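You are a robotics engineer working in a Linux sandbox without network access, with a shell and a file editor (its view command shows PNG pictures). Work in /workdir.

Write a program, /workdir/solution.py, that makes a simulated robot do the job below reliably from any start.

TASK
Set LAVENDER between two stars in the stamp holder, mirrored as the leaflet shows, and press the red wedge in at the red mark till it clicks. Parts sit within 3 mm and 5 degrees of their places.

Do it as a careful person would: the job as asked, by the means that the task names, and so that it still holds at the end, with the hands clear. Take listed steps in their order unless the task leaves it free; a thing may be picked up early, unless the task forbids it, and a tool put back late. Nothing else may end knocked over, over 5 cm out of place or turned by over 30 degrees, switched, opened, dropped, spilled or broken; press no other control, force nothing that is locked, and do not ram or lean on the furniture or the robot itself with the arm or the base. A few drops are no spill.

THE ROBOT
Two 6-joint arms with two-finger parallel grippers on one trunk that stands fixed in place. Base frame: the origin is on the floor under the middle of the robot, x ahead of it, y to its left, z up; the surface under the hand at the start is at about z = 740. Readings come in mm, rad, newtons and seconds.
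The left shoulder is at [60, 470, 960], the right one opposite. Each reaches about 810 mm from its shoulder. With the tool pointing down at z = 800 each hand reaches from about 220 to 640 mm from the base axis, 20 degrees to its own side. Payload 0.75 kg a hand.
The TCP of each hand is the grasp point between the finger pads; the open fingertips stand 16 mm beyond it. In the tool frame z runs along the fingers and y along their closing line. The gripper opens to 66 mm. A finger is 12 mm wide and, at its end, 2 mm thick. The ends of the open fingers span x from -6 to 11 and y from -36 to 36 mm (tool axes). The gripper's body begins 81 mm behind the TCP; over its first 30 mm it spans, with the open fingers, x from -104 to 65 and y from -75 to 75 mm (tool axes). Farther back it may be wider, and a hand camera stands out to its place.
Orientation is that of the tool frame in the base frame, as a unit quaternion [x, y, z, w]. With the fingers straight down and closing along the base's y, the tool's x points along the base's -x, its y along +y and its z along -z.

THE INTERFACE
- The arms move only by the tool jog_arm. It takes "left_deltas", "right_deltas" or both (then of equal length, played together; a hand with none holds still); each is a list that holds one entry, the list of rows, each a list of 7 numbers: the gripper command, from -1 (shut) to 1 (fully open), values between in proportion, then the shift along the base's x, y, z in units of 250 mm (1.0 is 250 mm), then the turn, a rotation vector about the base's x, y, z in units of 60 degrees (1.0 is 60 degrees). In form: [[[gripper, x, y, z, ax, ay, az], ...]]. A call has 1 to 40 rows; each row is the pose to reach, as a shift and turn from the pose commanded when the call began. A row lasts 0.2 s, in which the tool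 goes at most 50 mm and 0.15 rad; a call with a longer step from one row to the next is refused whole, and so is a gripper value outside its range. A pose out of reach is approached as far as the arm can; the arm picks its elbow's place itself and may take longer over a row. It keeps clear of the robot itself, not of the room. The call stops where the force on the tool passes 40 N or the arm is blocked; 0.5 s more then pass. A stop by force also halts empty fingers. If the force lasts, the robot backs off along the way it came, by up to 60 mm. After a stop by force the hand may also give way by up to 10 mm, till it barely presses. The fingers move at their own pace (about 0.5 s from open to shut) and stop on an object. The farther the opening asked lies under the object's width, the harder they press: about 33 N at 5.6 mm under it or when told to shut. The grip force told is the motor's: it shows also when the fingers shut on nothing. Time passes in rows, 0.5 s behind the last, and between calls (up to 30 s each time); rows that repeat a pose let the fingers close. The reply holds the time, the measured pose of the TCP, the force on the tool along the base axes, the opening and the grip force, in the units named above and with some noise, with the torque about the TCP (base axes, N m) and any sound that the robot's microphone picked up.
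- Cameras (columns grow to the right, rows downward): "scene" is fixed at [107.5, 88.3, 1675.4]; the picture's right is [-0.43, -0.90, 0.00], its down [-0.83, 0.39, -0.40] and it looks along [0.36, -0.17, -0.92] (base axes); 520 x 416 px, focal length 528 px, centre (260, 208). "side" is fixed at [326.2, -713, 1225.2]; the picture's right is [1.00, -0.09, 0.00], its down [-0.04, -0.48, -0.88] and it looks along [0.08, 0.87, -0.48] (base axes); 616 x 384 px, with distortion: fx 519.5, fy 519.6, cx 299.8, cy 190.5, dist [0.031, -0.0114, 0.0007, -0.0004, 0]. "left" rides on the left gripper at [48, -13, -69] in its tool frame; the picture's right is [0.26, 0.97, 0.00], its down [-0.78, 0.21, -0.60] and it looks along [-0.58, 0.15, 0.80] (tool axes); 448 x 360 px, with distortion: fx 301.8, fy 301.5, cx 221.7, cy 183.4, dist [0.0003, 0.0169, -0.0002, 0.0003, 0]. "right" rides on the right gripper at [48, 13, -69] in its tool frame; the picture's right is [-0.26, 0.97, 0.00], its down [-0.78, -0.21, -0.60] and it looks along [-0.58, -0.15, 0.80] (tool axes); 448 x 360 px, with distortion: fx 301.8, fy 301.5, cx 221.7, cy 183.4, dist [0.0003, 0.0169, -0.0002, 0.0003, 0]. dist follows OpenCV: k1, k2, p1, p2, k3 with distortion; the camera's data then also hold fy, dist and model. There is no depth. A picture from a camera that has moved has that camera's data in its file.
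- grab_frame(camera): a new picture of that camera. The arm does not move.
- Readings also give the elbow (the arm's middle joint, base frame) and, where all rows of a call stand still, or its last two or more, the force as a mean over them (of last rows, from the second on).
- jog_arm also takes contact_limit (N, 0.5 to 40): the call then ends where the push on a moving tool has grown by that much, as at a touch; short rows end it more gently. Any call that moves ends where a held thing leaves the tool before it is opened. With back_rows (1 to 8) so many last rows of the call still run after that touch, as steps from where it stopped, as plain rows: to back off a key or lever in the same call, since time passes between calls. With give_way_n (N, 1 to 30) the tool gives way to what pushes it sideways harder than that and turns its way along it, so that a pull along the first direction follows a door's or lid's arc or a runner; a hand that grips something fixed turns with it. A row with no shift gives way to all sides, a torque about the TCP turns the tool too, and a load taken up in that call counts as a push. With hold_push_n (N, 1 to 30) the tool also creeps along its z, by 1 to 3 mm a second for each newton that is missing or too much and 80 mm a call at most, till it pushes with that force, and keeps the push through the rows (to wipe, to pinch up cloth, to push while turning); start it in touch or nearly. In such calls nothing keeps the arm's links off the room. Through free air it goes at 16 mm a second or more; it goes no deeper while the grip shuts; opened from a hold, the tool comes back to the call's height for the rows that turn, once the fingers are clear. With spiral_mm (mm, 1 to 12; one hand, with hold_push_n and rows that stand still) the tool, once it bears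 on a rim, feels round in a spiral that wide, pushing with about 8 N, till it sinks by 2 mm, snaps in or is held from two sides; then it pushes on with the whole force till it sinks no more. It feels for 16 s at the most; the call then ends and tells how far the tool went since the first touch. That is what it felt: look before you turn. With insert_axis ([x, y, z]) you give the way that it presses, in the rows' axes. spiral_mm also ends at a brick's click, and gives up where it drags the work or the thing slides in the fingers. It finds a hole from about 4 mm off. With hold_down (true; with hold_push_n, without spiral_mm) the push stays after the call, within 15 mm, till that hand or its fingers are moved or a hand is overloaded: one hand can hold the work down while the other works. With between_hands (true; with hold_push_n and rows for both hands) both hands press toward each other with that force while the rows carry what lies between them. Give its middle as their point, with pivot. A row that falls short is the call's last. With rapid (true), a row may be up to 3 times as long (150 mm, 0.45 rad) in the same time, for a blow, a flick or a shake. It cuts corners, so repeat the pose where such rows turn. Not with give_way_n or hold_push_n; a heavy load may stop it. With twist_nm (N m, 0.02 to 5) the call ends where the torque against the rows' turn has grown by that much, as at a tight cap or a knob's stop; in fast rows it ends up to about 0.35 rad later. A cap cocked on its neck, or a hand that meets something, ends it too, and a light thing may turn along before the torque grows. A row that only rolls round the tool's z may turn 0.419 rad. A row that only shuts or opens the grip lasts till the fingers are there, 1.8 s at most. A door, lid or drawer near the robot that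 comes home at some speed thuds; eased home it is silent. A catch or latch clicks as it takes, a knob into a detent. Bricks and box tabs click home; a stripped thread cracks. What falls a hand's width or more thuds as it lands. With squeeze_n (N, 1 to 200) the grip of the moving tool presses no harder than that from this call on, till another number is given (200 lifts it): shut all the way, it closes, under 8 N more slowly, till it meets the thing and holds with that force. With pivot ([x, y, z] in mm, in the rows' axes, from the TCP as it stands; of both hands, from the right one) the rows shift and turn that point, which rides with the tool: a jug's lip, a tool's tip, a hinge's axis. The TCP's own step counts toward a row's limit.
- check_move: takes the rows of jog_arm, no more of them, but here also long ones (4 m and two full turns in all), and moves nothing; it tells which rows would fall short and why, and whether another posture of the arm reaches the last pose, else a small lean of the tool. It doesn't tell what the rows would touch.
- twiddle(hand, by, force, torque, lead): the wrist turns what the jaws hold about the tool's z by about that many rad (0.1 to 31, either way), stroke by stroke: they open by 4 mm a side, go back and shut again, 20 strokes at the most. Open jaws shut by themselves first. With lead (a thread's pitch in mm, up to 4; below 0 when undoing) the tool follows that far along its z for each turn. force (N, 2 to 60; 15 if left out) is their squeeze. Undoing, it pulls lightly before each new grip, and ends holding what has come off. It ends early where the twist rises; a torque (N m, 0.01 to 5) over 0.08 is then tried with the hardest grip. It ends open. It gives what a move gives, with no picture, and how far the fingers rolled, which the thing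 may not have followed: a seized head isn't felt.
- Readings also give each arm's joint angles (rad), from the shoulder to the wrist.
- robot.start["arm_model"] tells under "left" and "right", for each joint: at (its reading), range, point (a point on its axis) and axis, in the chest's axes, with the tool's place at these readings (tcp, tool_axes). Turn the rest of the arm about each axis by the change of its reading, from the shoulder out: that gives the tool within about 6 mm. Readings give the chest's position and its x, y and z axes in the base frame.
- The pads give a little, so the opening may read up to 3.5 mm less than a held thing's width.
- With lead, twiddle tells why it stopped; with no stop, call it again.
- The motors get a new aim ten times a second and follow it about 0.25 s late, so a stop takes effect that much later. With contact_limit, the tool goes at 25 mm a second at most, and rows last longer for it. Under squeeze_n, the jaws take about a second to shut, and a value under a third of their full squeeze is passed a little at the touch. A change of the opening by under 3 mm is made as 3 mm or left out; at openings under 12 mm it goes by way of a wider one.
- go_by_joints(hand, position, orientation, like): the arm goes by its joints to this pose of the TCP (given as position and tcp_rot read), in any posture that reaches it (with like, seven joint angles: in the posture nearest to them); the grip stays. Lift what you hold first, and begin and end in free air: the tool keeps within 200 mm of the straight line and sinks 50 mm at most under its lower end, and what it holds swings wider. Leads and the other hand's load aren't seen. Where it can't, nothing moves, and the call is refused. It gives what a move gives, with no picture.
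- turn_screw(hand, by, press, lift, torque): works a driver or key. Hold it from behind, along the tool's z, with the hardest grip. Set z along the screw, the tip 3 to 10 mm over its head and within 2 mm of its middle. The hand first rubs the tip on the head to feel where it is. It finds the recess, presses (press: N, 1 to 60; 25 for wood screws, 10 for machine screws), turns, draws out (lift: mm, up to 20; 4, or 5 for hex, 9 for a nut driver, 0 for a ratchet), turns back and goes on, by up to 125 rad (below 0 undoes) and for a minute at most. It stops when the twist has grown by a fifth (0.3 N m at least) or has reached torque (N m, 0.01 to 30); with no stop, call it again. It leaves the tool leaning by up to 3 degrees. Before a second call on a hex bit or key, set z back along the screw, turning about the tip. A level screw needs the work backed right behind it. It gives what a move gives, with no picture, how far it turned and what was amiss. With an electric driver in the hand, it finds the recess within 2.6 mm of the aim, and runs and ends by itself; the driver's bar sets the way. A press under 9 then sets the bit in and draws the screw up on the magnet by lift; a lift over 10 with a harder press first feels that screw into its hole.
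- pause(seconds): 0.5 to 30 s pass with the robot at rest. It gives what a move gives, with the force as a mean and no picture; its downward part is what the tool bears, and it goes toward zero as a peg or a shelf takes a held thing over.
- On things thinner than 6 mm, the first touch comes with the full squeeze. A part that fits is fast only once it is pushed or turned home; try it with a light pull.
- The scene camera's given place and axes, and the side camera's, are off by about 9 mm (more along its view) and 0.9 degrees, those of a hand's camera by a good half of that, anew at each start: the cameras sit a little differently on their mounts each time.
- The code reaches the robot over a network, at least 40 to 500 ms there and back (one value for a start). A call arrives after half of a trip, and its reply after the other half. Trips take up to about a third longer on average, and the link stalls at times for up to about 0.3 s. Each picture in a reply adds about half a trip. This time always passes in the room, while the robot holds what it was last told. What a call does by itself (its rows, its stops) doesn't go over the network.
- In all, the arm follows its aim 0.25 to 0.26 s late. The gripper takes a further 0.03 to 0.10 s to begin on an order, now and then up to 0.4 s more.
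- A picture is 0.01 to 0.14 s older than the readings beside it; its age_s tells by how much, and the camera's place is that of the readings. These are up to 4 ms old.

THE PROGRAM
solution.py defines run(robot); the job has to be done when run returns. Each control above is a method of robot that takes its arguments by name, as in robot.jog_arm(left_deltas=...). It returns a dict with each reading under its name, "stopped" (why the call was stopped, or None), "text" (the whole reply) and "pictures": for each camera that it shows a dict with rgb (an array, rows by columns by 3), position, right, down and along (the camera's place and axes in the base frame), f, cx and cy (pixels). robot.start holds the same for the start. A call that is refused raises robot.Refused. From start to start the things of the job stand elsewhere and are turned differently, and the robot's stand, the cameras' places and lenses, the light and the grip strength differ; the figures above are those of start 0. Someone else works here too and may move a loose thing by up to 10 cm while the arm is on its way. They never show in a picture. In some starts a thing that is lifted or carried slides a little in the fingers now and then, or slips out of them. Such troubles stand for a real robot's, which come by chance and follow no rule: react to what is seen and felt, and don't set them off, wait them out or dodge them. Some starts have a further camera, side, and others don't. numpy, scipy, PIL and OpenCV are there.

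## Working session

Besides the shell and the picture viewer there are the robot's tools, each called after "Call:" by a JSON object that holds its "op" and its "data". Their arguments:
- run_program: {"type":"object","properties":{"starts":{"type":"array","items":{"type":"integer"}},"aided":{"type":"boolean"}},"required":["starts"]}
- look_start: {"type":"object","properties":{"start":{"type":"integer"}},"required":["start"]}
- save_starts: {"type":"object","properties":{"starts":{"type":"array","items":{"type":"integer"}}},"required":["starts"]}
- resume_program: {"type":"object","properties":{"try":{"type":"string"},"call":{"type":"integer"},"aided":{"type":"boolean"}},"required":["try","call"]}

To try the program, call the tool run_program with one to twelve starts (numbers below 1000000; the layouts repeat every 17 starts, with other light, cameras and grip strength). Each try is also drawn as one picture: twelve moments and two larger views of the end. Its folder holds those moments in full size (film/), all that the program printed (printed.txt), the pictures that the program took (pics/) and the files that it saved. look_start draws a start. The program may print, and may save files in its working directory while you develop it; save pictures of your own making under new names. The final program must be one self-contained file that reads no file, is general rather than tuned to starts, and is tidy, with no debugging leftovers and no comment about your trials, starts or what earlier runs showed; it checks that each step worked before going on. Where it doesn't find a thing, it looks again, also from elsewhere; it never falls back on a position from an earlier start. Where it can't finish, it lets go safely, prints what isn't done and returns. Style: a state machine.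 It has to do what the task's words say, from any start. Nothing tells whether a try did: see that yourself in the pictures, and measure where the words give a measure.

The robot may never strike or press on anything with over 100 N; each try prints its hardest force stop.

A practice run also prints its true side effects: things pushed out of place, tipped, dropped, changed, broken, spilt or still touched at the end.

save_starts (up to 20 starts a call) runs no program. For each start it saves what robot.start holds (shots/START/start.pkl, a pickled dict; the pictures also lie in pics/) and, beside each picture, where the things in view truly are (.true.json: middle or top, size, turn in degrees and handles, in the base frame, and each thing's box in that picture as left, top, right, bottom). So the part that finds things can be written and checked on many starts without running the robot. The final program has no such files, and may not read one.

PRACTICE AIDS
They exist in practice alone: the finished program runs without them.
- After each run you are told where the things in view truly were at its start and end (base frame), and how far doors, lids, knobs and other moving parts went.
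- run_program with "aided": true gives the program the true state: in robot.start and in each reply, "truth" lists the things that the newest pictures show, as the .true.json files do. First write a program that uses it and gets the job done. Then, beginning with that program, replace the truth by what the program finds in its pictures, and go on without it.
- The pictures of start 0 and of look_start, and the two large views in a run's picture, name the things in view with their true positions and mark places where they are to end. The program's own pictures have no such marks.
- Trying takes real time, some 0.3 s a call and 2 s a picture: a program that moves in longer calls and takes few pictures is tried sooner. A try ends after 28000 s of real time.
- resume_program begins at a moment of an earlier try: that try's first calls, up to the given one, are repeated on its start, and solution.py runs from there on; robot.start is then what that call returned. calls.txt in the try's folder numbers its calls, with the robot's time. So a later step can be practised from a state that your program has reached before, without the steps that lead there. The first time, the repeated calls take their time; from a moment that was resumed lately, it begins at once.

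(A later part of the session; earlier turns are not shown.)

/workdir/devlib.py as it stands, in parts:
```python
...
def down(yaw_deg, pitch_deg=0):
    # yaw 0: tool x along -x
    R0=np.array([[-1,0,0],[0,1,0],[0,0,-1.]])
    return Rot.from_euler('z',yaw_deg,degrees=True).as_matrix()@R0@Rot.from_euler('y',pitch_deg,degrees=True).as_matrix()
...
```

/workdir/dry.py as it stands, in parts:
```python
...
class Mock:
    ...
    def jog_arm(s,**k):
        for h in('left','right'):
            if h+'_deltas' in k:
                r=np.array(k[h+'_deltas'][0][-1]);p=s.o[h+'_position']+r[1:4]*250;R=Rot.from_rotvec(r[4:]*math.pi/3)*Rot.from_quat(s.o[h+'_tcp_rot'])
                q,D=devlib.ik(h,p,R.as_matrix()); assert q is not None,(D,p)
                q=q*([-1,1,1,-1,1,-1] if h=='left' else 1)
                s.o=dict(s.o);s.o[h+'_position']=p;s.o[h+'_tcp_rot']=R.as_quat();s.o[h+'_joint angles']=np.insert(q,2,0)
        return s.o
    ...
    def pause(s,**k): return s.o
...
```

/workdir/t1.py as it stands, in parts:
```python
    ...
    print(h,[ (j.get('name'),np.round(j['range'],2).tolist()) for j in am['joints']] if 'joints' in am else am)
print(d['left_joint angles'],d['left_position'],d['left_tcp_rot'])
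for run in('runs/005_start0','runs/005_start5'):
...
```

View /workdir/v/a.png

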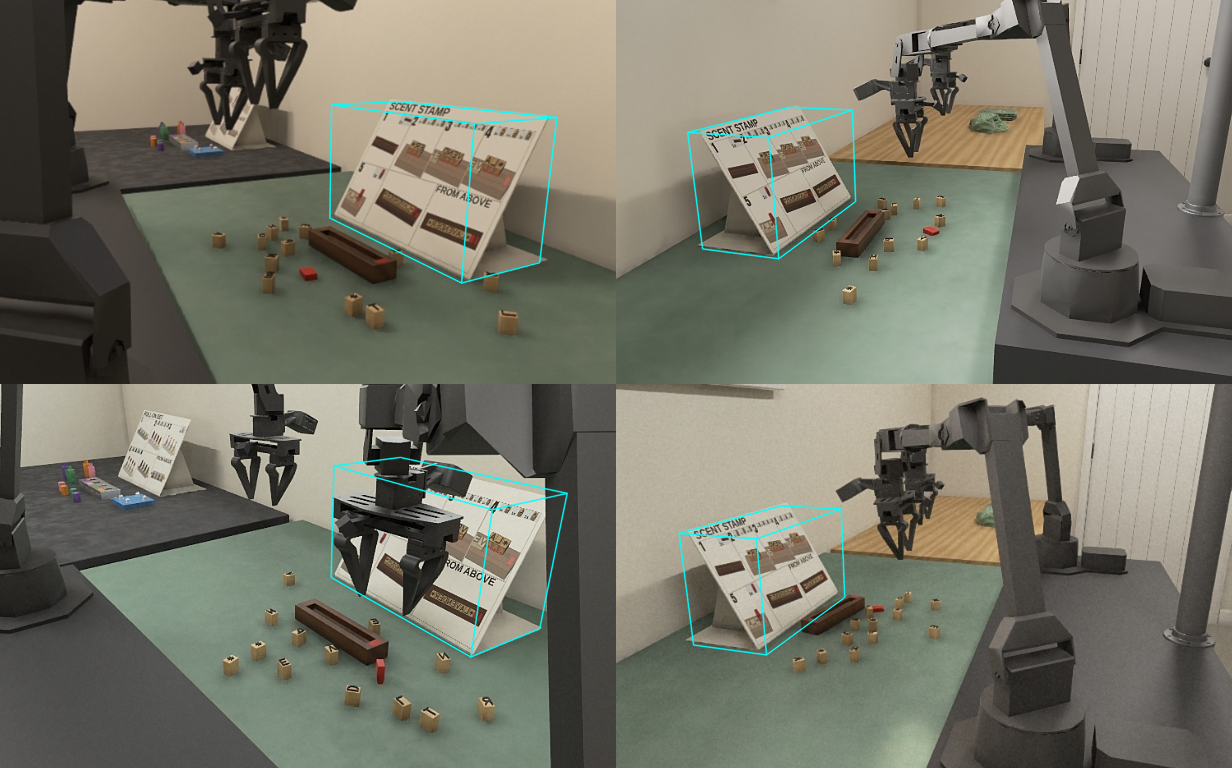

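```bash
mkdir -p /workdir/src && cd /workdir/src && cat > p1_base.py <<'E'
"""Sets LAVENDER between two stars in the stamp holder and locks the row with the red wedge.

The scene camera gives a rough map. Every picture of a hand camera then refines, in one Kalman filter,
the places of the things and the errors of the arm. A small planner chooses hand and grasp, if need be
by way of the table, and a state machine carries the plan out and checks every step.

Lengths are in mm, angles in rad, poses are 4 x 4 matrices in the base frame.
"""
import itertools
import math

import cv2
import numpy as np
from numpy.linalg import inv, norm
from scipy.spatial.transform import Rotation

DEG = math.pi / 180
HANDS = ("left", "right")

# ---------------------------------------------------------------- the things of the job

TABLE_Z = 740.0
WORK_AREA = ((235.0, -560.0), (820.0, 660.0))
BLOCK_HALF = (8.0, 11.0, 13.0)
WEDGE_HALF = (6.0, 11.0, 17.0)
HOLDER_HALF = (105.0, 24.8, 17.0)
LETTER_HEIGHT = 2.0
SLOT_HALF_LENGTH = 87.0
SLOT_DEPTH = 12.0
MARK_X = 96.0
LEAFLET_HALF_WIDTH = 210.0
LEAFLET_HEIGHT = 265.0
LEAFLET_LEAN = 24 * DEG

# From the plain end of the holder to the red mark: a stamp reads backwards.
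ROW = "*" + "LAVENDER"[::-1] + "*"
SAME_WHEN_TURNED = "*N"


def arc(x, y, rx, ry):
    """The left half of an ellipse, from its top to its bottom."""
    return [(x - rx * math.sin(a), y + ry * math.cos(a)) for a in np.linspace(0, math.pi, 9)]


# The mirrored letters as strokes on a block's top, seen from above.
BOWL = [(4.4, -7.7), (4.4, 7.7), *arc(0, 3.5, 4.8, 4.2), (4.4, -0.7)]
STROKES = {
    "*": [[(-x, -y), (x, y)] for x, y in ((0, 4.8), (4.2, 2.4), (4.2, -2.4))],
    "A": [[(-4.8, -7.7), (0, 7.7), (4.8, -7.7)], [(-3.2, -2.5), (3.2, -2.5)]],
    "D": [[(4.6, -7.7), (4.6, 7.7), *arc(1.5, 0, 6.3, 7.7), (4.6, -7.7)]],
    "E": [[(-4.8, 7.7), (4.8, 7.7), (4.8, -7.7), (-4.8, -7.7)], [(4.8, 0), (-2.8, 0)]],
    "L": [[(4.8, 7.7), (4.8, -7.7), (-4.8, -7.7)]],
    "M": [[(-4.8, -7.7), (-4.8, 7.7), (0, -2), (4.8, 7.7), (4.8, -7.7)]],
    "N": [[(-4.8, 7.7), (-4.8, -7.7), (4.8, 7.7), (4.8, -7.7)]],
    "P": [BOWL],
    "R": [BOWL, [(0.3, -0.7), (-4.8, -7.7)]],
    "T": [[(-4.8, 7.7), (4.8, 7.7)], [(0, 7.7), (0, -7.7)]],
    "V": [[(-4.8, 7.7), (0, -7.7), (4.8, 7.7)]],
}

# ---------------------------------------------------------------- poses


def rot_x(a):
    return np.array([[1, 0, 0], [0, math.cos(a), -math.sin(a)], [0, math.sin(a), math.cos(a)]])


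def rot_y(a):
    return np.array([[math.cos(a), 0, math.sin(a)], [0, 1, 0], [-math.sin(a), 0, math.cos(a)]])


def rot_z(a):
    return np.array([[math.cos(a), -math.sin(a), 0], [math.sin(a), math.cos(a), 0], [0, 0, 1]])


def frame(rotation=np.eye(3), position=(0, 0, 0)):
    pose = np.eye(4)
    pose[:3, :3], pose[:3, 3] = rotation, position
    return pose


def apply(pose, points):
    return np.asarray(points) @ pose[:3, :3].T + pose[:3, 3]


def shifted(pose, shift):
    return frame(pose[:3, :3], pose[:3, 3] + shift)


def raised(pose, height):
    return shifted(pose, (0, 0, height))


def nudged(pose, step):
    """The pose shifted by step[:3] and turned about its own origin by the rotation vector step[3:]."""
    turn = cv2.Rodrigues(np.array(step[3:], float))[0]
    return frame(turn @ pose[:3, :3], pose[:3, 3] + step[:3])


def step_between(start, end):
    """The step that nudges start onto end."""
    turn = Rotation.from_matrix(end[:3, :3] @ start[:3, :3].T).as_rotvec()
    return np.r_[end[:3, 3] - start[:3, 3], turn]


def slopes(function, values, delta=1e-5):
    """How the pose function(values) moves with each value, as a 6 x n matrix."""
    here = function(values)
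    columns = []
    for change in np.eye(len(values)) * delta:
        there = function(values + change)
        turn = there[:3, :3] @ here[:3, :3].T
        columns.append([*(there[:3, 3] - here[:3, 3]), turn[2, 1], turn[0, 2], turn[1, 0]])
    return np.array(columns).T / delta


def grid(*axes):
    return np.array(list(itertools.product(*axes)), float)


# ---------------------------------------------------------------- the arms' kinematics

SHOULDER = {"left": np.array([60.0, 470.0, 960.0]), "right": np.array([60.0, -470.0, 960.0])}
UPPER_ARM = np.array([59.55, 0.0, 300.0])
FOREARM = 300.0
WRIST_TO_TCP = 199.75
REACH = 598.0
JOINT_RANGE = np.array([[-2.0, -1.0, 0.2, -1.7, 0.3, -2.9], [2.0, 1.15, 2.6, 1.7, 2.12, 2.9]])


def joint_frames(hand, q):
    """The turns of upper arm, forearm and tool, and the places of elbow and wrist."""
    upper = rot_z(q[0]) @ rot_y(q[1])
    fore = upper @ rot_y(q[2])
    elbow = SHOULDER[hand] + upper @ UPPER_ARM
    return upper, fore, fore @ rot_z(q[3]) @ rot_y(q[4]) @ rot_z(q[5]), elbow, elbow + FOREARM * fore[:, 2]


def forward(hand, q):
    _, _, tool, _, wrist = joint_frames(hand, q)
    return frame(tool, wrist + WRIST_TO_TCP * tool[:, 2])


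def wrist_offset(hand, tool):
    return tool[:3, 3] - WRIST_TO_TCP * tool[:3, 2] - SHOULDER[hand]


def inverse(hand, tool):
    """The joint angles for a tool pose; for one out of reach, those of the stretched arm."""
    x, y, z = wrist_offset(hand, tool)
    upper, bend = math.hypot(UPPER_ARM[0], UPPER_ARM[2]), math.atan2(UPPER_ARM[0], UPPER_ARM[2])
    cosine = (x * x + y * y + z * z - upper ** 2 - FOREARM ** 2) / (2 * upper * FOREARM)
    fold = math.acos(min(max(cosine, -1.0), 0.9995))
    waist = math.atan2(y, x)
    shoulder = math.atan2(math.hypot(x, y), z) - bend - math.atan2(FOREARM * math.sin(fold),
                                                                   upper + FOREARM * math.cos(fold))
    rest = (rot_z(waist) @ rot_y(shoulder + fold + bend)).T @ tool[:3, :3]
    return np.array([waist, shoulder, fold + bend, math.atan2(rest[1, 2], rest[0, 2]),
                     math.acos(min(max(rest[2, 2], -1.0), 1.0)), math.atan2(rest[2, 1], -rest[2, 0])])


def loads(hand, q):
    """Roughly the torque (N m) that the arm's own weight puts on each joint."""
    upper, fore, tool, elbow, wrist = joint_frames(hand, q)
    shoulder = SHOULDER[hand]
    masses = [(0.8, (shoulder + elbow) / 2), (1.0, (elbow + wrist) / 2), (0.9, wrist + 90 * tool[:, 2])]
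    joints = [(upper[:, 1], shoulder, masses), (upper[:, 1], elbow, masses[1:]),
              (fore[:, 2], wrist, masses[2:]), ((fore @ rot_z(q[3]))[:, 1], wrist, masses[2:])]
    torques = [sum(0.00981 * m * (a[1] * (c[0] - p[0]) - a[0] * (c[1] - p[1])) for m, c in borne)
               for a, p, borne in joints]
    return np.array([0.0, *torques, 0.0])


# An arm's errors: joint offsets, give under load, place of the shoulder, and a rest that holds near one posture.
ERROR_SPREAD = np.r_[[0.04] * 6, 0.004, 0.008, 0.03, 0.03, [5.0] * 3, [0.01] * 3, [0.6] * 3, [0.003] * 3]
LOCAL_ERRORS = slice(16, 22)
USUAL_LOAD = np.array([0.0, 8.0, 3.8, 0.0, 0.0, 0.0])


def true_tool(hand, reading):
    """The tool's true pose at this reading, as a function of the arm's errors."""
    q = inverse(hand, reading)
    load = loads(hand, q) - USUAL_LOAD
    rest = inv(forward(hand, q)) @ reading
    shoulder = frame(position=SHOULDER[hand])

    def pose(errors):
        mounted = nudged(shoulder, errors[10:16]) @ frame(position=-SHOULDER[hand])
        bent = forward(hand, q + errors[:6] + load * np.r_[0, errors[6:10], 0])
        return nudged(mounted @ bent @ rest, errors[LOCAL_ERRORS])
    return pose


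# ---------------------------------------------------------------- the gripper, in the tool frame

FINGERTIP = 16.0
FULL_OPENING = 66.0
LEFT_CAMERA = frame(Rotation.from_matrix(np.transpose([[0.25631, 0.96659, 0.00041], [-0.77545, 0.20588, -0.5969],
                                                       [-0.57704, 0.15267, 0.80232]])).as_matrix(),
                    (47.735, -12.668, -70.28))
CAMERA_MOUNT = {"left": LEFT_CAMERA, "right": np.diag([1, -1, 1, 1]) @ LEFT_CAMERA @ np.diag([-1, 1, 1, 1])}

# The outline of a finger as its hand's camera sees it; y counts outward from the pad.
FINGER_OUTLINE = np.array([[[8.04, 2.85, 13.96], [15.0, 17.05, -19.75]],
                           [[4.12, 0.0, 15.73], [-1.87, -0.03, 15.6]],
                           [[-3.25, 0.25, 12.38], [-17.03, 4.07, -26.42]]])

GRIPPER_BODY = np.vstack([
    grid(np.linspace(-30, 38, 5), np.linspace(-75, 75, 11), (-81, -105)),
    grid((46, 67), (-26, -13, 0, 13, 26), (-69, -80, -92)),
    grid((-104, -82, -60), (-22, 0, 22), (-106,)),
    grid((-119,), (-22, 0, 22), (-125, -147)),
    grid((-45, 0, 45), (-45, 0, 45), (-150, -210))])


def finger_points(opening):
    points = []
    for back in (0, 4, 9, 15, 22, 30, 40, 55, 75):
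        inner, outer = opening / 2 + 0.08 * back, opening / 2 + 2.5 + 0.4 * min(back, 50)
        points.append(grid(np.linspace(-4 - 0.33 * back, 7.5 + 0.25 * back, 3), (-outer, -inner, inner, outer),
                           (FINGERTIP - back,)))
    return np.vstack(points)


E
cat > p2_arm.py <<'E'
# ---------------------------------------------------------------- moving an arm


class Arm:
    """Brings the true tool to a pose, against the arm's errors, its sag and its joints' friction."""

    SAG = np.array([0.0, -0.145, -0.132, -0.8, -0.5, 0.0]) * DEG
    FRICTION = np.array([0.245, 0.28, 0.19, 0.11, 0.055, 0.25]) * DEG
    FRICTION_PER_LOAD = np.array([0.0, 0.052, 0.036, 0.0, 0.0, 0.0]) * DEG

    def __init__(self, robot, hand, errors):
        self.robot, self.hand, self.errors = robot, hand, errors
        self.mount = CAMERA_MOUNT[hand]
        self.opening = FULL_OPENING
        self.lag_bias = np.zeros((2, 6))
        self.note(robot.start)
        self.guess_command()

    def note(self, reply):
        self.reply = reply
        self.reading = frame(Rotation.from_quat(reply[self.hand + "_tcp_rot"]).as_matrix(),
                             reply[self.hand + "_position"])
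        self.joints = inverse(self.hand, self.reading)
        self.width = reply[self.hand + "_width"]

    def guess_command(self):
        self.command = self.joints + self.lags(self.joints).mean(0)

    def tool(self):
        return true_tool(self.hand, self.reading)(self.errors)

    def joints_for(self, tool):
        reading = tool
        for _ in range(5):
            reading = reading @ inv(true_tool(self.hand, reading)(self.errors)) @ tool
        return inverse(self.hand, reading)

    def reaches(self, tool):
        """The joint angles for this pose, or None where the arm can't take it."""
        if norm(wrist_offset(self.hand, tool)) > REACH + 15:
            return None
        q = self.joints_for(tool)
        within = (JOINT_RANGE[0] < q).all() and (q < JOINT_RANGE[1]).all()
        return q if within and norm(wrist_offset(self.hand, forward(self.hand, q))) < REACH else None

    def lags(self, q):
        """How far the command leads each joint that has come to q falling (row 0) or rising (row 1)."""
        load = loads(self.hand, q)
        band = self.FRICTION + self.FRICTION_PER_LOAD * abs(load)
        return self.SAG * load + np.array([-band, band]) + self.lag_bias

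    def command_for(self, q, before):
        """The command that takes the joints from before to q; joints with nothing to do keep theirs."""
        falling, rising = q + self.lags(q)
        return np.where(q > before + 2e-4, rising,
                        np.where(q < before - 2e-4, falling, np.clip(self.command, falling, rising)))

    def learn_lags(self, before):
        """Corrects the lags from where the joints have come to rest in free air."""
        miss = self.command - self.joints - self.lags(self.joints)
        rose, fell = self.joints > before + 0.003, self.joints < before - 0.003
        falling = np.where(fell, miss[0], np.minimum(miss[0], 0))
        rising = np.where(rose, miss[1], np.maximum(miss[1], 0))
        self.lag_bias += np.array([[0.6, 0.3], [0.3, 0.6]]) @ [falling, rising]

    def send(self, commands, **options):
        """Runs through these joint commands, a row each. Tells whether the arm got through unstopped."""
        grip = self.opening / (FULL_OPENING / 2) - 1
        for first in range(0, len(commands), 22):
            part, start = commands[first:first + 22], forward(self.hand, self.command)
            steps = [step_between(start, forward(self.hand, q)) for q in part]
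            rows = [[grip, *map(float, step[:3] / 250), *map(float, step[3:] / (60 * DEG))] for step in steps]
            self.note(self.robot.jog_arm(**{self.hand + "_deltas": [rows]}, **options))
            self.command = part[-1]
            if self.reply["stopped"]:
                self.guess_command()
                return False
        return True

    def follow(self, path, pace=1.0, free=True, **options):
        """Moves through a list of joint angles; pace is a share of the top speed."""
        before = self.joints
        last_leg = path[-2] if len(path) > 1 else before
        corners = [self.command] + [q + self.lags(q).mean(0) for q in path[:-1]]
        corners.append(self.command_for(path[-1], last_leg))
        dense = np.vstack([np.linspace(a, b, 12, endpoint=False) for a, b in zip(corners, corners[1:])] + corners[-1:])
        poses = [forward(self.hand, q) for q in dense]
        steps = [step_between(a, b) for a, b in zip(poses, poses[1:])]
        time = np.cumsum([0] + [max(norm(s[:3]) / 42, norm(s[3:]) / 0.125, 1e-9) for s in steps]) / pace
        rows = math.ceil(time[-1])
        moments = np.cumsum([0.5] + [1.0] * (rows - 1) + [0.5, 0.0]) * time[-1] / rows
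        commands = np.column_stack([np.interp(moments, time, angles) for angles in dense.T])
        arrived = self.send(commands, **options)
        if arrived and free and len(path) == 1:
            self.learn_lags(before)
        return arrived

    def move(self, tool, pace=0.5, **options):
        """Moves the true tool to a pose nearby, in a straight line."""
        start = self.tool()
        step = step_between(start, tool)
        legs = math.ceil(norm(step[:3]) / 15 + 1e-6)
        path = [self.joints_for(nudged(start, step * (leg + 1) / legs)) for leg in range(legs)]
        return self.follow(path, pace, **options)

    def settle(self, tool, tolerance=1.0, tries=3):
        """Moves to a pose and corrects until the readings put the tool there."""
        for _ in range(tries):
            if not self.move(tool):
                return False
            miss = step_between(self.tool(), tool)
            if norm(miss[:3]) < tolerance and norm(miss[3:]) < tolerance * DEG:
                break
        return True

    def set_opening(self, opening, **options):
        self.opening = opening
        return self.send([self.command] * 2, **options)

    def rest(self, seconds=0.5):
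        self.note(self.robot.pause(seconds=seconds))


E
cat > p3_vision.py <<'E'
# ---------------------------------------------------------------- pictures

TABLE, WOOD, BROWN, RED, DARK, WHITE = range(6)


def sample(image, pixels, mode=cv2.INTER_LINEAR):
    return cv2.remap(image, np.ascontiguousarray(pixels, np.float32), None, mode, borderMode=cv2.BORDER_REPLICATE)


def square(size):
    return np.ones((size, size), np.uint8)


class View:
    """A picture with its camera's pose, and each pixel sorted by its colour relative to the green table's."""

    def __init__(self, picture):
        self.rgb = picture["rgb"].astype(np.float32)
        self.size = np.array(self.rgb.shape[1::-1])
        axes = np.column_stack([picture["right"], picture["down"], picture["along"]])
        self.pose = frame(Rotation.from_matrix(axes).as_matrix(), picture["position"])
        self.focal = np.array([picture["f"], picture.get("fy", picture["f"])], float)
        self.centre = np.array([picture["cx"], picture["cy"]], float)
        self.distortion = np.array(picture.get("dist", np.zeros(5)), float)

        smooth = cv2.GaussianBlur(self.rgb, (0, 0), 0.8) + 4
        red, blue = (np.log(smooth[..., channel] / smooth[..., 1]) for channel in (0, 2))
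        light = smooth.mean(2)
        green = (red < 0) & (blue < 0) & (red + blue < -0.15) & (light > 45)
        if not green.any():
            green = light > 0
        level = np.median(light[green])
        red, blue, self.light = red - np.median(red[green]), blue - np.median(blue[green]), light / level
        warm = (red - blue > 0.24) & (red > 0.12)
        self.labels = np.select(
            [red + 1.2 * blue > 0.62, warm & (red + 0.7 * blue > 0.23), warm,
             (red < 0.09) & (abs(blue) < 0.07) & (self.light > 0.33), self.light > 0.95],
            [RED, BROWN, WOOD, TABLE, WHITE], DARK).astype(np.uint8)
        r, g, b = self.rgb.transpose(2, 0, 1) * (130 / level)
        self.colours = np.dstack([(r + 2 * g + b) / 4, 2 * (r - g), 1.2 * (g - b)]).astype(np.float32)

    @property
    def eye(self):
        return self.pose[:3, 3]

    def local(self, points):
        return (points - self.eye) @ self.pose[:3, :3]

    def pixels(self, local):
        flat = local[..., :2] / np.maximum(local[..., 2:], 1)
        x, y = flat[..., :1], flat[..., 1:]
        r2 = np.minimum(x * x + y * y, 2)
        k1, k2, p1, p2, k3 = self.distortion
        skew = np.concatenate([2 * p1 * x * y + p2 * (r2 + 2 * x * x), 2 * p2 * x * y + p1 * (r2 + 2 * y * y)], -1)
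        return (flat * (1 + r2 * (k1 + r2 * (k2 + r2 * k3))) + skew) * self.focal + self.centre

    def project(self, points):
        return self.pixels(self.local(points))

    def shows(self, points, margin=4):
        pixels = self.project(points)
        return (self.local(points)[..., 2] > 20) & (pixels > margin).all(-1) & (pixels < self.size - margin).all(-1)

    def on_plane(self, pixels, z):
        """Where the rays through these pixels meet the height z."""
        pixels = np.atleast_2d(pixels).astype(float)
        rays = np.c_[(pixels - self.centre) / self.focal, np.ones(len(pixels))]
        for _ in range(3):
            rays[:, :2] += (pixels - self.pixels(rays)) / self.focal
        rays = rays @ self.pose[:3, :3].T
        return self.eye + rays * (z - self.eye[2]) / np.minimum(rays[:, 2:], -1e-3)

    def scale(self, point):
        """Pixels per mm at a point."""
        return self.focal[0] / max(self.local(point)[2], 1)

    def gradients(self, points, normals):
        """How far each point's pixel moves along its normal per mm that the point moves along x, y and z."""
        local = self.local(points)
        flat = normals * self.focal / local[:, 2:]
        return np.c_[flat, -(flat * local[:, :2]).sum(1) / local[:, 2]] @ self.pose[:3, :3].T

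    def share(self, mask, *labels):
        return np.isin(self.labels[mask], labels).mean() if mask.any() else 0.0

    def silhouette(self, points):
        mask = np.zeros(self.labels.shape, np.uint8)
        hull = cv2.convexHull(np.round(np.clip(self.project(points), -4000, 4000) * 8).astype(np.int32))
        return cv2.fillConvexPoly(mask, hull, 1, shift=3)

    def blobs(self, material):
        """The patches of one material that lie on the work area."""
        mask = cv2.morphologyEx((self.labels == material).astype(np.uint8), cv2.MORPH_CLOSE, square(3))
        mask = cv2.morphologyEx(mask, cv2.MORPH_OPEN, square(3))
        outlines = cv2.findContours(mask, cv2.RETR_EXTERNAL, cv2.CHAIN_APPROX_SIMPLE)[0]
        blobs = [Blob(self, outline, material) for outline in outlines if cv2.contourArea(outline) > 20]
        return [blob for blob in blobs if (WORK_AREA[0] < blob.place()[:2]).all()
                and (blob.place()[:2] < WORK_AREA[1]).all() and blob.area() > 150]


class Blob:
    """The convex hull of a patch. It is whole if it lies inside the picture with the table all round it."""

    def __init__(self, view, outline, material):
        self.view, self.material = view, material
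        self.hull = cv2.convexHull(outline)[:, 0]
        self.mask = cv2.fillConvexPoly(np.zeros(view.labels.shape, np.uint8), self.hull, 1)
        rows, columns = np.nonzero(self.mask)
        self.count, self.middle = len(rows), np.array([columns.mean(), rows.mean()])
        self.on_table = view.share(cv2.dilate(self.mask, square(9)) > cv2.dilate(self.mask, square(5)), TABLE)
        self.whole = self.on_table > 0.8 and (self.hull > 1).all() and (self.hull < view.size - 2).all()

    def place(self):
        return self.view.on_plane(self.middle, TABLE_Z + 13)[0]

    def area(self):
        return self.count / self.view.scale(self.place()) ** 2


# ---------------------------------------------------------------- things and their edges

# The ways a box can rest, by the side that is up; the first is upright, the last upside down.
RESTS = [np.eye(3), rot_y(90 * DEG), rot_y(-90 * DEG), rot_x(90 * DEG), rot_x(-90 * DEG), rot_x(180 * DEG)]
CORNERS = grid((-1, 1), (-1, 1), (-1, 1))


class Body:
    """A box-shaped thing: letter block, wedge or holder."""

    def __init__(self, material, position):
        self.material = material
        self.half = np.array({WOOD: BLOCK_HALF, RED: WEDGE_HALF, BROWN: HOLDER_HALF}[material])
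        self.pose = self.resting(np.eye(3), position)
        self.posed = False
        self.evidence = {}
        self.letter = None

    @property
    def position(self):
        return self.pose[:3, 3]

    @property
    def upright(self):
        return self.posed and self.pose[2, 2] > 0.9

    def corners(self):
        return apply(self.pose, CORNERS * self.half)

    def resting(self, rotation, position):
        """The pose of standing on the table, so turned, at this x and y."""
        on_letter = self.material == WOOD and rotation[2, 2] < -0.9
        return frame(rotation, (*position[:2], TABLE_Z + abs(rotation[2]) @ self.half + on_letter * LETTER_HEIGHT))

    def hides(self, eye, points):
        """Which points lie behind the body, seen from the eye."""
        to_body = inv(self.pose)
        start = apply(to_body, eye)
        way = apply(to_body, points) - start + 1e-9
        near, far = (-self.half - 0.8 - start) / way, (self.half + 0.8 - start) / way
        enter, leave = np.minimum(near, far).max(1), np.maximum(near, far).min(1)
        return (enter < leave) & (enter < 1) & (leave > 0)

    def distances(self, points):
        """How far each point lies outside the body, raised letter included; below zero inside."""
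        grown = (0, 0, LETTER_HEIGHT / 2 * (self.material == WOOD))
        half = self.half + grown if self.posed else np.full(3, 18.0)
        beyond = abs(apply(inv(self.pose), points) - grown) - half
        return norm(np.maximum(beyond, 0), axis=1) + np.minimum(beyond.max(1), 0)

    def edge_points(self, view):
        """Points along the edges that face the camera: place, direction, way into the body, whether on the outline."""
        eye, found = apply(inv(self.pose), view.eye), []
        for along, first, second in ((0, 1, 2), (1, 2, 0), (2, 0, 1)):
            for signs in itertools.product((-1, 1), repeat=2):
                normals = np.eye(3)[[first, second]] * np.array(signs)[:, None]
                middle, direction = normals.sum(0) * self.half, np.eye(3)[along]
                facing = normals @ (eye - middle) / norm(eye - middle)
                if facing.max() <= 0 or 0 < facing.min() < 0.12:
                    continue
                outline = facing.min() <= 0
                pixels = 2 * self.half[along] * view.scale(apply(self.pose, middle))
                count = int(min(max(pixels / 3, 3), self.half[along] + 8))
                inward = -normals[facing.argmin()] if outline else -normals.sum(0)
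                for t in np.linspace(-1, 1, count + 2)[1:-1]:
                    found.append([*(middle + t * self.half * direction), *direction, *inward, outline])
        found = np.array(found).reshape(-1, 10)
        return found[:, :3], found[:, 3:6], found[:, 6:9], found[:, 9] > 0


def find_steps(view, pixels, normals, reach, accept):
    """Searches along each normal for the strongest step in colour between two accepted labels.

    Returns the offset of the step in pixels and its strength, which is zero where there is none.
    """
    offsets = np.arange(-math.ceil(reach) - 3, math.ceil(reach) + 3.01, 0.5)
    line = pixels[:, None] + offsets[:, None] * normals[:, None]
    across = normals[:, None, ::-1] * (1, -1)
    colours = sum(sample(view.colours, line + side * across) for side in (-1, 0, 1)) / 3
    labels = sample(view.labels, line, cv2.INTER_NEAREST)
    contrast = norm(colours[:, 8:-4] + colours[:, 7:-5] - colours[:, 4:-8] - colours[:, 5:-7], axis=2) / 3
    before, here, after = contrast[:, :-2], contrast[:, 1:-1], contrast[:, 2:]
    usable = (here >= before) & (here > after) & (here > 5) & accept(labels[:, 2:-12], labels[:, 12:-2])
    offsets = offsets[7:-7]
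    best = (here * usable * np.exp(-0.5 * (offsets / reach) ** 2)).argmax(1)
    pick = np.arange(len(best)), best
    bend = np.minimum(before[pick] - 2 * here[pick] + after[pick], -1e-6)
    return offsets[best] + np.clip(0.25 * (before[pick] - after[pick]) / bend, -0.5, 0.5), here[pick] * usable[pick]


class Edges:
    """The edges of one body as found in a picture, within reach (pixels) of where they are expected."""

    def __init__(self, view, body, others, reach):
        self.view, self.body, self.reach = view, body, reach
        points, directions, inward, outline = body.edge_points(view)
        world, turn = apply(body.pose, points), body.pose[:3, :3]
        pixels = view.project(world)
        tangents = view.project(world + 0.1 * directions @ turn.T) - pixels
        normals = tangents[:, ::-1] * (1, -1) / (norm(tangents, axis=1, keepdims=True) + 1e-9)
        normals *= -np.sign(((view.project(world + 0.1 * inward @ turn.T) - pixels) * normals).sum(1))[:, None]
        seen = view.shows(world)
        for other in others:
            if other is not body and seen.any():
                seen &= ~other.hides(view.eye, world)
        self.points, self.normals, self.outline = points[seen], normals[seen], outline[seen]
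        self.pixels, self.weights, self.expected = pixels[seen], np.zeros(seen.sum()), 0
        if seen.any():
            self.search()

    def search(self):
        material, outline = self.body.material, self.outline[:, None]
        behind = (TABLE, BROWN) if material != BROWN else (TABLE,)

        def accept(inside, outside):
            return (inside == material) & np.where(outline, np.isin(outside, behind), outside == material)
        beyond = sample(self.view.labels, (self.pixels + 3 * self.normals)[None], cv2.INTER_NEAREST)[0]
        self.expected = (self.outline & np.isin(beyond, (*behind, material))).sum()
        offsets, strength = find_steps(self.view, self.pixels, self.normals, self.reach, accept)
        self.pixels = self.pixels + (offsets + 0.2 * self.outline)[:, None] * self.normals
        self.weights = np.minimum(strength / 20, 1) * np.where(self.outline, 1, 0.5)

    def misses(self):
        return ((self.view.project(apply(self.body.pose, self.points)) - self.pixels) * self.normals).sum(1)

    def support(self):
        """The share of the expected outline that is found where the body is thought to be."""
        return ((self.weights > 0) & self.outline & (abs(self.misses()) < 1.3)).sum() / max(self.expected, 8)

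    def equations(self):
        """The misses, their weights, and their slopes by a step of the body and by a step of the camera."""
        world, misses = apply(self.body.pose, self.points), self.misses()
        gradients = self.view.gradients(world, self.normals)
        weights = (self.weights / max(0.7, 0.2 * self.reach) / (1 + (misses / (0.35 * self.reach)) ** 2)) ** 2
        return (misses, weights, np.c_[gradients, np.cross(world - self.body.position, gradients)],
                -np.c_[gradients, np.cross(world - self.view.eye, gradients)])


def narrowing(reach):
    """Search distances in pixels, from this one down to the finest."""
    return [max(2.0, reach * 0.6 ** i) for i in range(max(0, math.ceil(math.log(reach / 2, 1 / 0.6))) + 2)]


def fit_body(view, body, others, spread, reach, axes=np.eye(3)):
    """Moves a body onto its edges in a picture; spread is the prior doubt of shift and turn along these axes."""
    start, basis = body.pose, np.kron(np.eye(2), axes) * spread
    x = np.zeros(6)
    for distance in narrowing(reach):
        edges = Edges(view, body, others, distance)
        for _ in range(2):
            misses, weights, by_body, _ = edges.equations()
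            by_x = by_body @ basis
            x -= np.linalg.solve(by_x.T * weights @ by_x + np.eye(6), by_x.T * weights @ misses + x)
            body.pose = nudged(start, basis @ x)
    return edges.support()


def fit_mount(view, hand, opening):
    """Finds from the fingers' outline how the camera sits on the gripper; None if they aren't seen clearly."""
    lines = [np.linspace(*line, count) for line, count in zip(FINGER_OUTLINE, (24, 8, 24))]
    points = np.vstack([(line + (0, opening / 2, 0)) * (1, side, 1) for side in (1, -1) for line in lines])
    directions = np.vstack([np.gradient(line, axis=0) * (1, side, 1) for side in (1, -1) for line in lines])
    middles = np.c_[np.ones(len(points)), np.sign(points[:, 1]) * (opening / 2 + 3), np.full(len(points), 4)]
    spread, best = np.r_[[3.5] * 3, [0.005] * 3], (0.6, None)
    for x in np.c_[grid((0, -1.2, 1.2), (0, -1.2, 1.2), (0,)), np.zeros((9, 3))]:
        for reach in narrowing(24):
            view.pose = nudged(CAMERA_MOUNT[hand], spread * x)
            pixels = view.project(points)
            normals = (view.project(points + directions) - pixels)[:, ::-1] * (1, -1)
            normals /= norm(normals, axis=1, keepdims=True)
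            normals *= np.sign(((pixels - view.project(middles)) * normals).sum(1))[:, None]
            offsets, strength = find_steps(view, pixels, normals, reach,
                                           lambda inside, outside: (inside == DARK) & (outside == TABLE))
            found = (strength > 8) & view.shows(points)
            weights = found / (0.3 * reach * (1 + (offsets / (0.35 * reach)) ** 2)) ** 2
            gradients = view.gradients(points, normals)
            by_x = np.c_[gradients, np.cross(points - view.eye, gradients)] * spread
            x = x - np.linalg.solve(by_x.T * weights @ by_x + np.eye(6), by_x.T * weights @ offsets + x)
        score = (found & (abs(offsets) < 0.6)).sum() / view.shows(points).sum()
        if score > best[0]:
            best = (score, nudged(CAMERA_MOUNT[hand], spread * x))
    return best[1]


# ---------------------------------------------------------------- reading letters

LETTER_GRID = np.dstack(np.meshgrid(np.arange(-7.25, 7.3, 0.25), np.arange(-10.25, 10.3, 0.25)))


def draw_letter(strokes):
    image = np.zeros(LETTER_GRID.shape[:2], np.float32)
    for stroke in strokes:
        for a, b in zip(np.array(stroke), np.array(stroke[1:])):
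            t = np.clip((LETTER_GRID - a) @ (b - a) / ((b - a) @ (b - a)), 0, 1)
            image = np.maximum(image, np.clip(5.1 - 4 * norm(LETTER_GRID - a - t[..., None] * (b - a), axis=2), 0, 1))
    return image.astype(np.float32)


LETTERS = {(letter, turned): draw_letter([np.array(stroke) * (-1 if turned else 1) for stroke in strokes])
           for letter, strokes in STROKES.items() for turned in (False, True)
           if not (turned and letter in SAME_WHEN_TURNED)}


def match_letters(view, pose, slack=1.0, keys=LETTERS):
    """How well each letter, as it is or turned by half, matches the top of a block; also where it lies on it."""
    pad = round(slack * 4)
    flat = np.dstack(np.meshgrid(*((np.arange(n + 2 * pad) - (n - 1) / 2 - pad) / 4 for n in LETTER_GRID.shape[1::-1])))
    points = apply(pose, np.dstack([flat, np.full(flat.shape[:2], BLOCK_HALF[2] + LETTER_HEIGHT / 2)]))
    darkness = -np.log(sample(view.rgb[..., 0], view.project(points)) + 10)
    eye = apply(inv(pose), view.eye) - (0, 0, BLOCK_HALF[2])
    lean = 4 * LETTER_HEIGHT * eye[:2] / max(eye[2], 0.3 * norm(eye))
    matches = {}
    for key in keys:
        layers = [cv2.warpAffine(LETTERS[key], np.c_[np.eye(2), lean * height], LETTER_GRID.shape[1::-1])
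                  for height in (-0.5, 0, 0.5)]
        template = cv2.GaussianBlur(np.max(layers, 0), (0, 0), 1 + 2.5 / view.scale(pose[:3, 3]))
        _, score, _, place = cv2.minMaxLoc(cv2.matchTemplate(darkness, template, cv2.TM_CCOEFF_NORMED))
        matches[key] = (score, (np.array(place) - pad) / 4)
    return matches


E
cd .. && cat src/p1_base.py src/p2_arm.py src/p3_vision.py > /tmp/m.py && cat > t4.py <<'E'
import sys;sys.path.insert(0,'/tmp')
from m import *
import pickle,time
np.set_printoptions(precision=2,suppress=True,linewidth=190)
lines,mount=pickle.load(open('fg.pkl','rb'))
t=time.time()
for s in range(17):
    d=pickle.load(open(f'shots/{s}/start.pkl','rb'))
    for h in HANDS:
        v=View(d['pictures'][h]);m=fit_mount(v,h,d[h+'_width'])
        k=np.array([1,1,1,57.3,57.3,57.3])
        print(s,h,None if m is None else step_between(CAMERA_MOUNT[h],m)*k, mount[(s,h)]*k)
print(time.time()-t)
E
python3 t4.py
```

```text
0 left [-1.15  1.02  1.03 -0.06  0.16 -0.68] [-1.25  0.85  1.02 -0.13  0.23 -0.75]
0 right [-2.78 -1.02 -0.16  0.17 -0.11  0.29] [-2.73 -0.6  -0.1   0.35 -0.14  0.42]
1 left None [-2.46  3.28  2.85 -0.14 -0.35 -0.12]
1 right [ 2.06 -1.36 -1.93  0.5   0.09  0.04] [ 2.06 -1.17 -1.89  0.58  0.07  0.09]
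2 left [-3.41  0.96  7.48 -0.16  0.03  0.08] [-3.09  0.26  5.89 -0.01  0.13 -0.13]
2 right [-6.3  -1.13  0.84 -0.16  0.05  0.18] [-6.32 -1.21  0.79 -0.19  0.09  0.15]
3 left [ 6.14 -2.7  -6.13 -0.34  0.04  0.24] [ 6.07 -2.71 -6.12 -0.33  0.09  0.22]
3 right [-0.72  3.16 -2.54 -0.01 -0.26  0.26] [-0.7   3.26 -2.51  0.03 -0.29  0.29]
4 left None [ 2.52 -1.93  0.93 -0.04  0.21  0.08]
4 right None [ 2.33  2.82 -1.51 -0.01  0.24  0.13]
5 left None [ 2.22  0.84 -0.63  0.3  -0.2  -0.02]
5 right [ 3.65 -2.72  4.52 -0.34 -0.01  0.06] [ 3.63 -2.85  4.5  -0.38  0.02  0.  ]
6 left None [ 0.84 -0.29 -6.25  0.16 -0.37  0.27]
6 right None [ 4.51  1.66 -2.86  0.1  -0.05  0.05]
7 left [ 2.42 -1.56 -5.41 -0.05 -0.13  0.02] [ 2.42 -1.67 -5.3  -0.11 -0.17 -0.  ]
7 right [  1.73   1.98 -11.4    0.18  -0.1    0.37] [  1.74   2.1  -11.34   0.24  -0.12   0.4 ]
8 left [-0.7   0.85 -3.51 -0.21  0.04 -0.46] [-0.71  0.74 -3.49 -0.26  0.04 -0.49]
8 right [-2.67 -6.12  7.28  0.73  0.64 -0.62] [-0.52 -3.45  1.41  0.12  0.34  0.24]
9 left [-2.48  3.67  9.86  0.03  0.22 -0.12] [-1.52  1.57  5.91  0.07  0.49 -0.66]
9 right [-4.32 -0.34  3.14  0.07  0.19  0.16] [-4.33 -0.33  3.11  0.08  0.2   0.16]
10 left None [-0.7  -2.19  4.67  0.22 -0.12 -0.19]
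10 right [5.25 1.71 1.22 0.05 0.09 0.  ] [ 5.    1.61  1.15 -0.01  0.29 -0.01]
11 left None [ 0.65 -1.16  0.12  0.04  0.03  0.03]
11 right [-2.47 -0.86 -2.43 -0.15 -0.17  0.01] [-2.4  -0.96 -2.45 -0.18 -0.22 -0.04]
12 left None [-5.79 -3.2   2.04 -0.22 -0.17 -0.2 ]
12 right None [ 5.    4.58 -1.7   0.27  0.23  0.2 ]
13 left None [ 3.95 -1.06  5.84  0.05 -0.2   0.36]
13 right [-3.64 -2.9   5.41 -0.52  0.22  0.32] [-3.73 -3.05  5.31 -0.6   0.33  0.27]
14 left None [-1.92  0.39 -0.98 -0.25  0.16  0.38]
14 right [-2.72  2.39 -5.2   0.17 -0.11  0.66] [-2.72  2.52 -5.16  0.22 -0.12  0.71]
15 left None [-0.56  0.01 -0.55  0.13 -0.12 -0.03]
15 right None [-6.35 -0.53  3.79  0.07 -0.2   0.36]
16 left [-5.07  0.84  4.25 -0.43 -0.17  0.11] [-5.04  0.7   4.29 -0.5  -0.2   0.06]
16 right None [ 2.24 -2.97  2.56 -0.02 -0.35  0.4 ]
1.9468209743499756
```

```bash
cd /workdir && cat > t5.py <<'E'
import sys;sys.path.insert(0,'/tmp')
from m import *
import pickle,time
PAL=np.array([[80,160,80],[120,210,240],[30,70,130],[0,0,255],[40,40,40],[255,255,255]],np.uint8)
ims=[]
for s,h in((1,'left'),(4,'right'),(6,'left'),(12,'right')):
    d=pickle.load(open(f'shots/{s}/start.pkl','rb'))
    v=View(d['pictures'][h]);ims.append(np.vstack([v.rgb[...,::-1].astype(np.uint8),PAL[v.labels]]))
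cv2.imwrite('v/a.png',np.hstack(ims))
E
python3 t5.py
```

```text
(no output)
```

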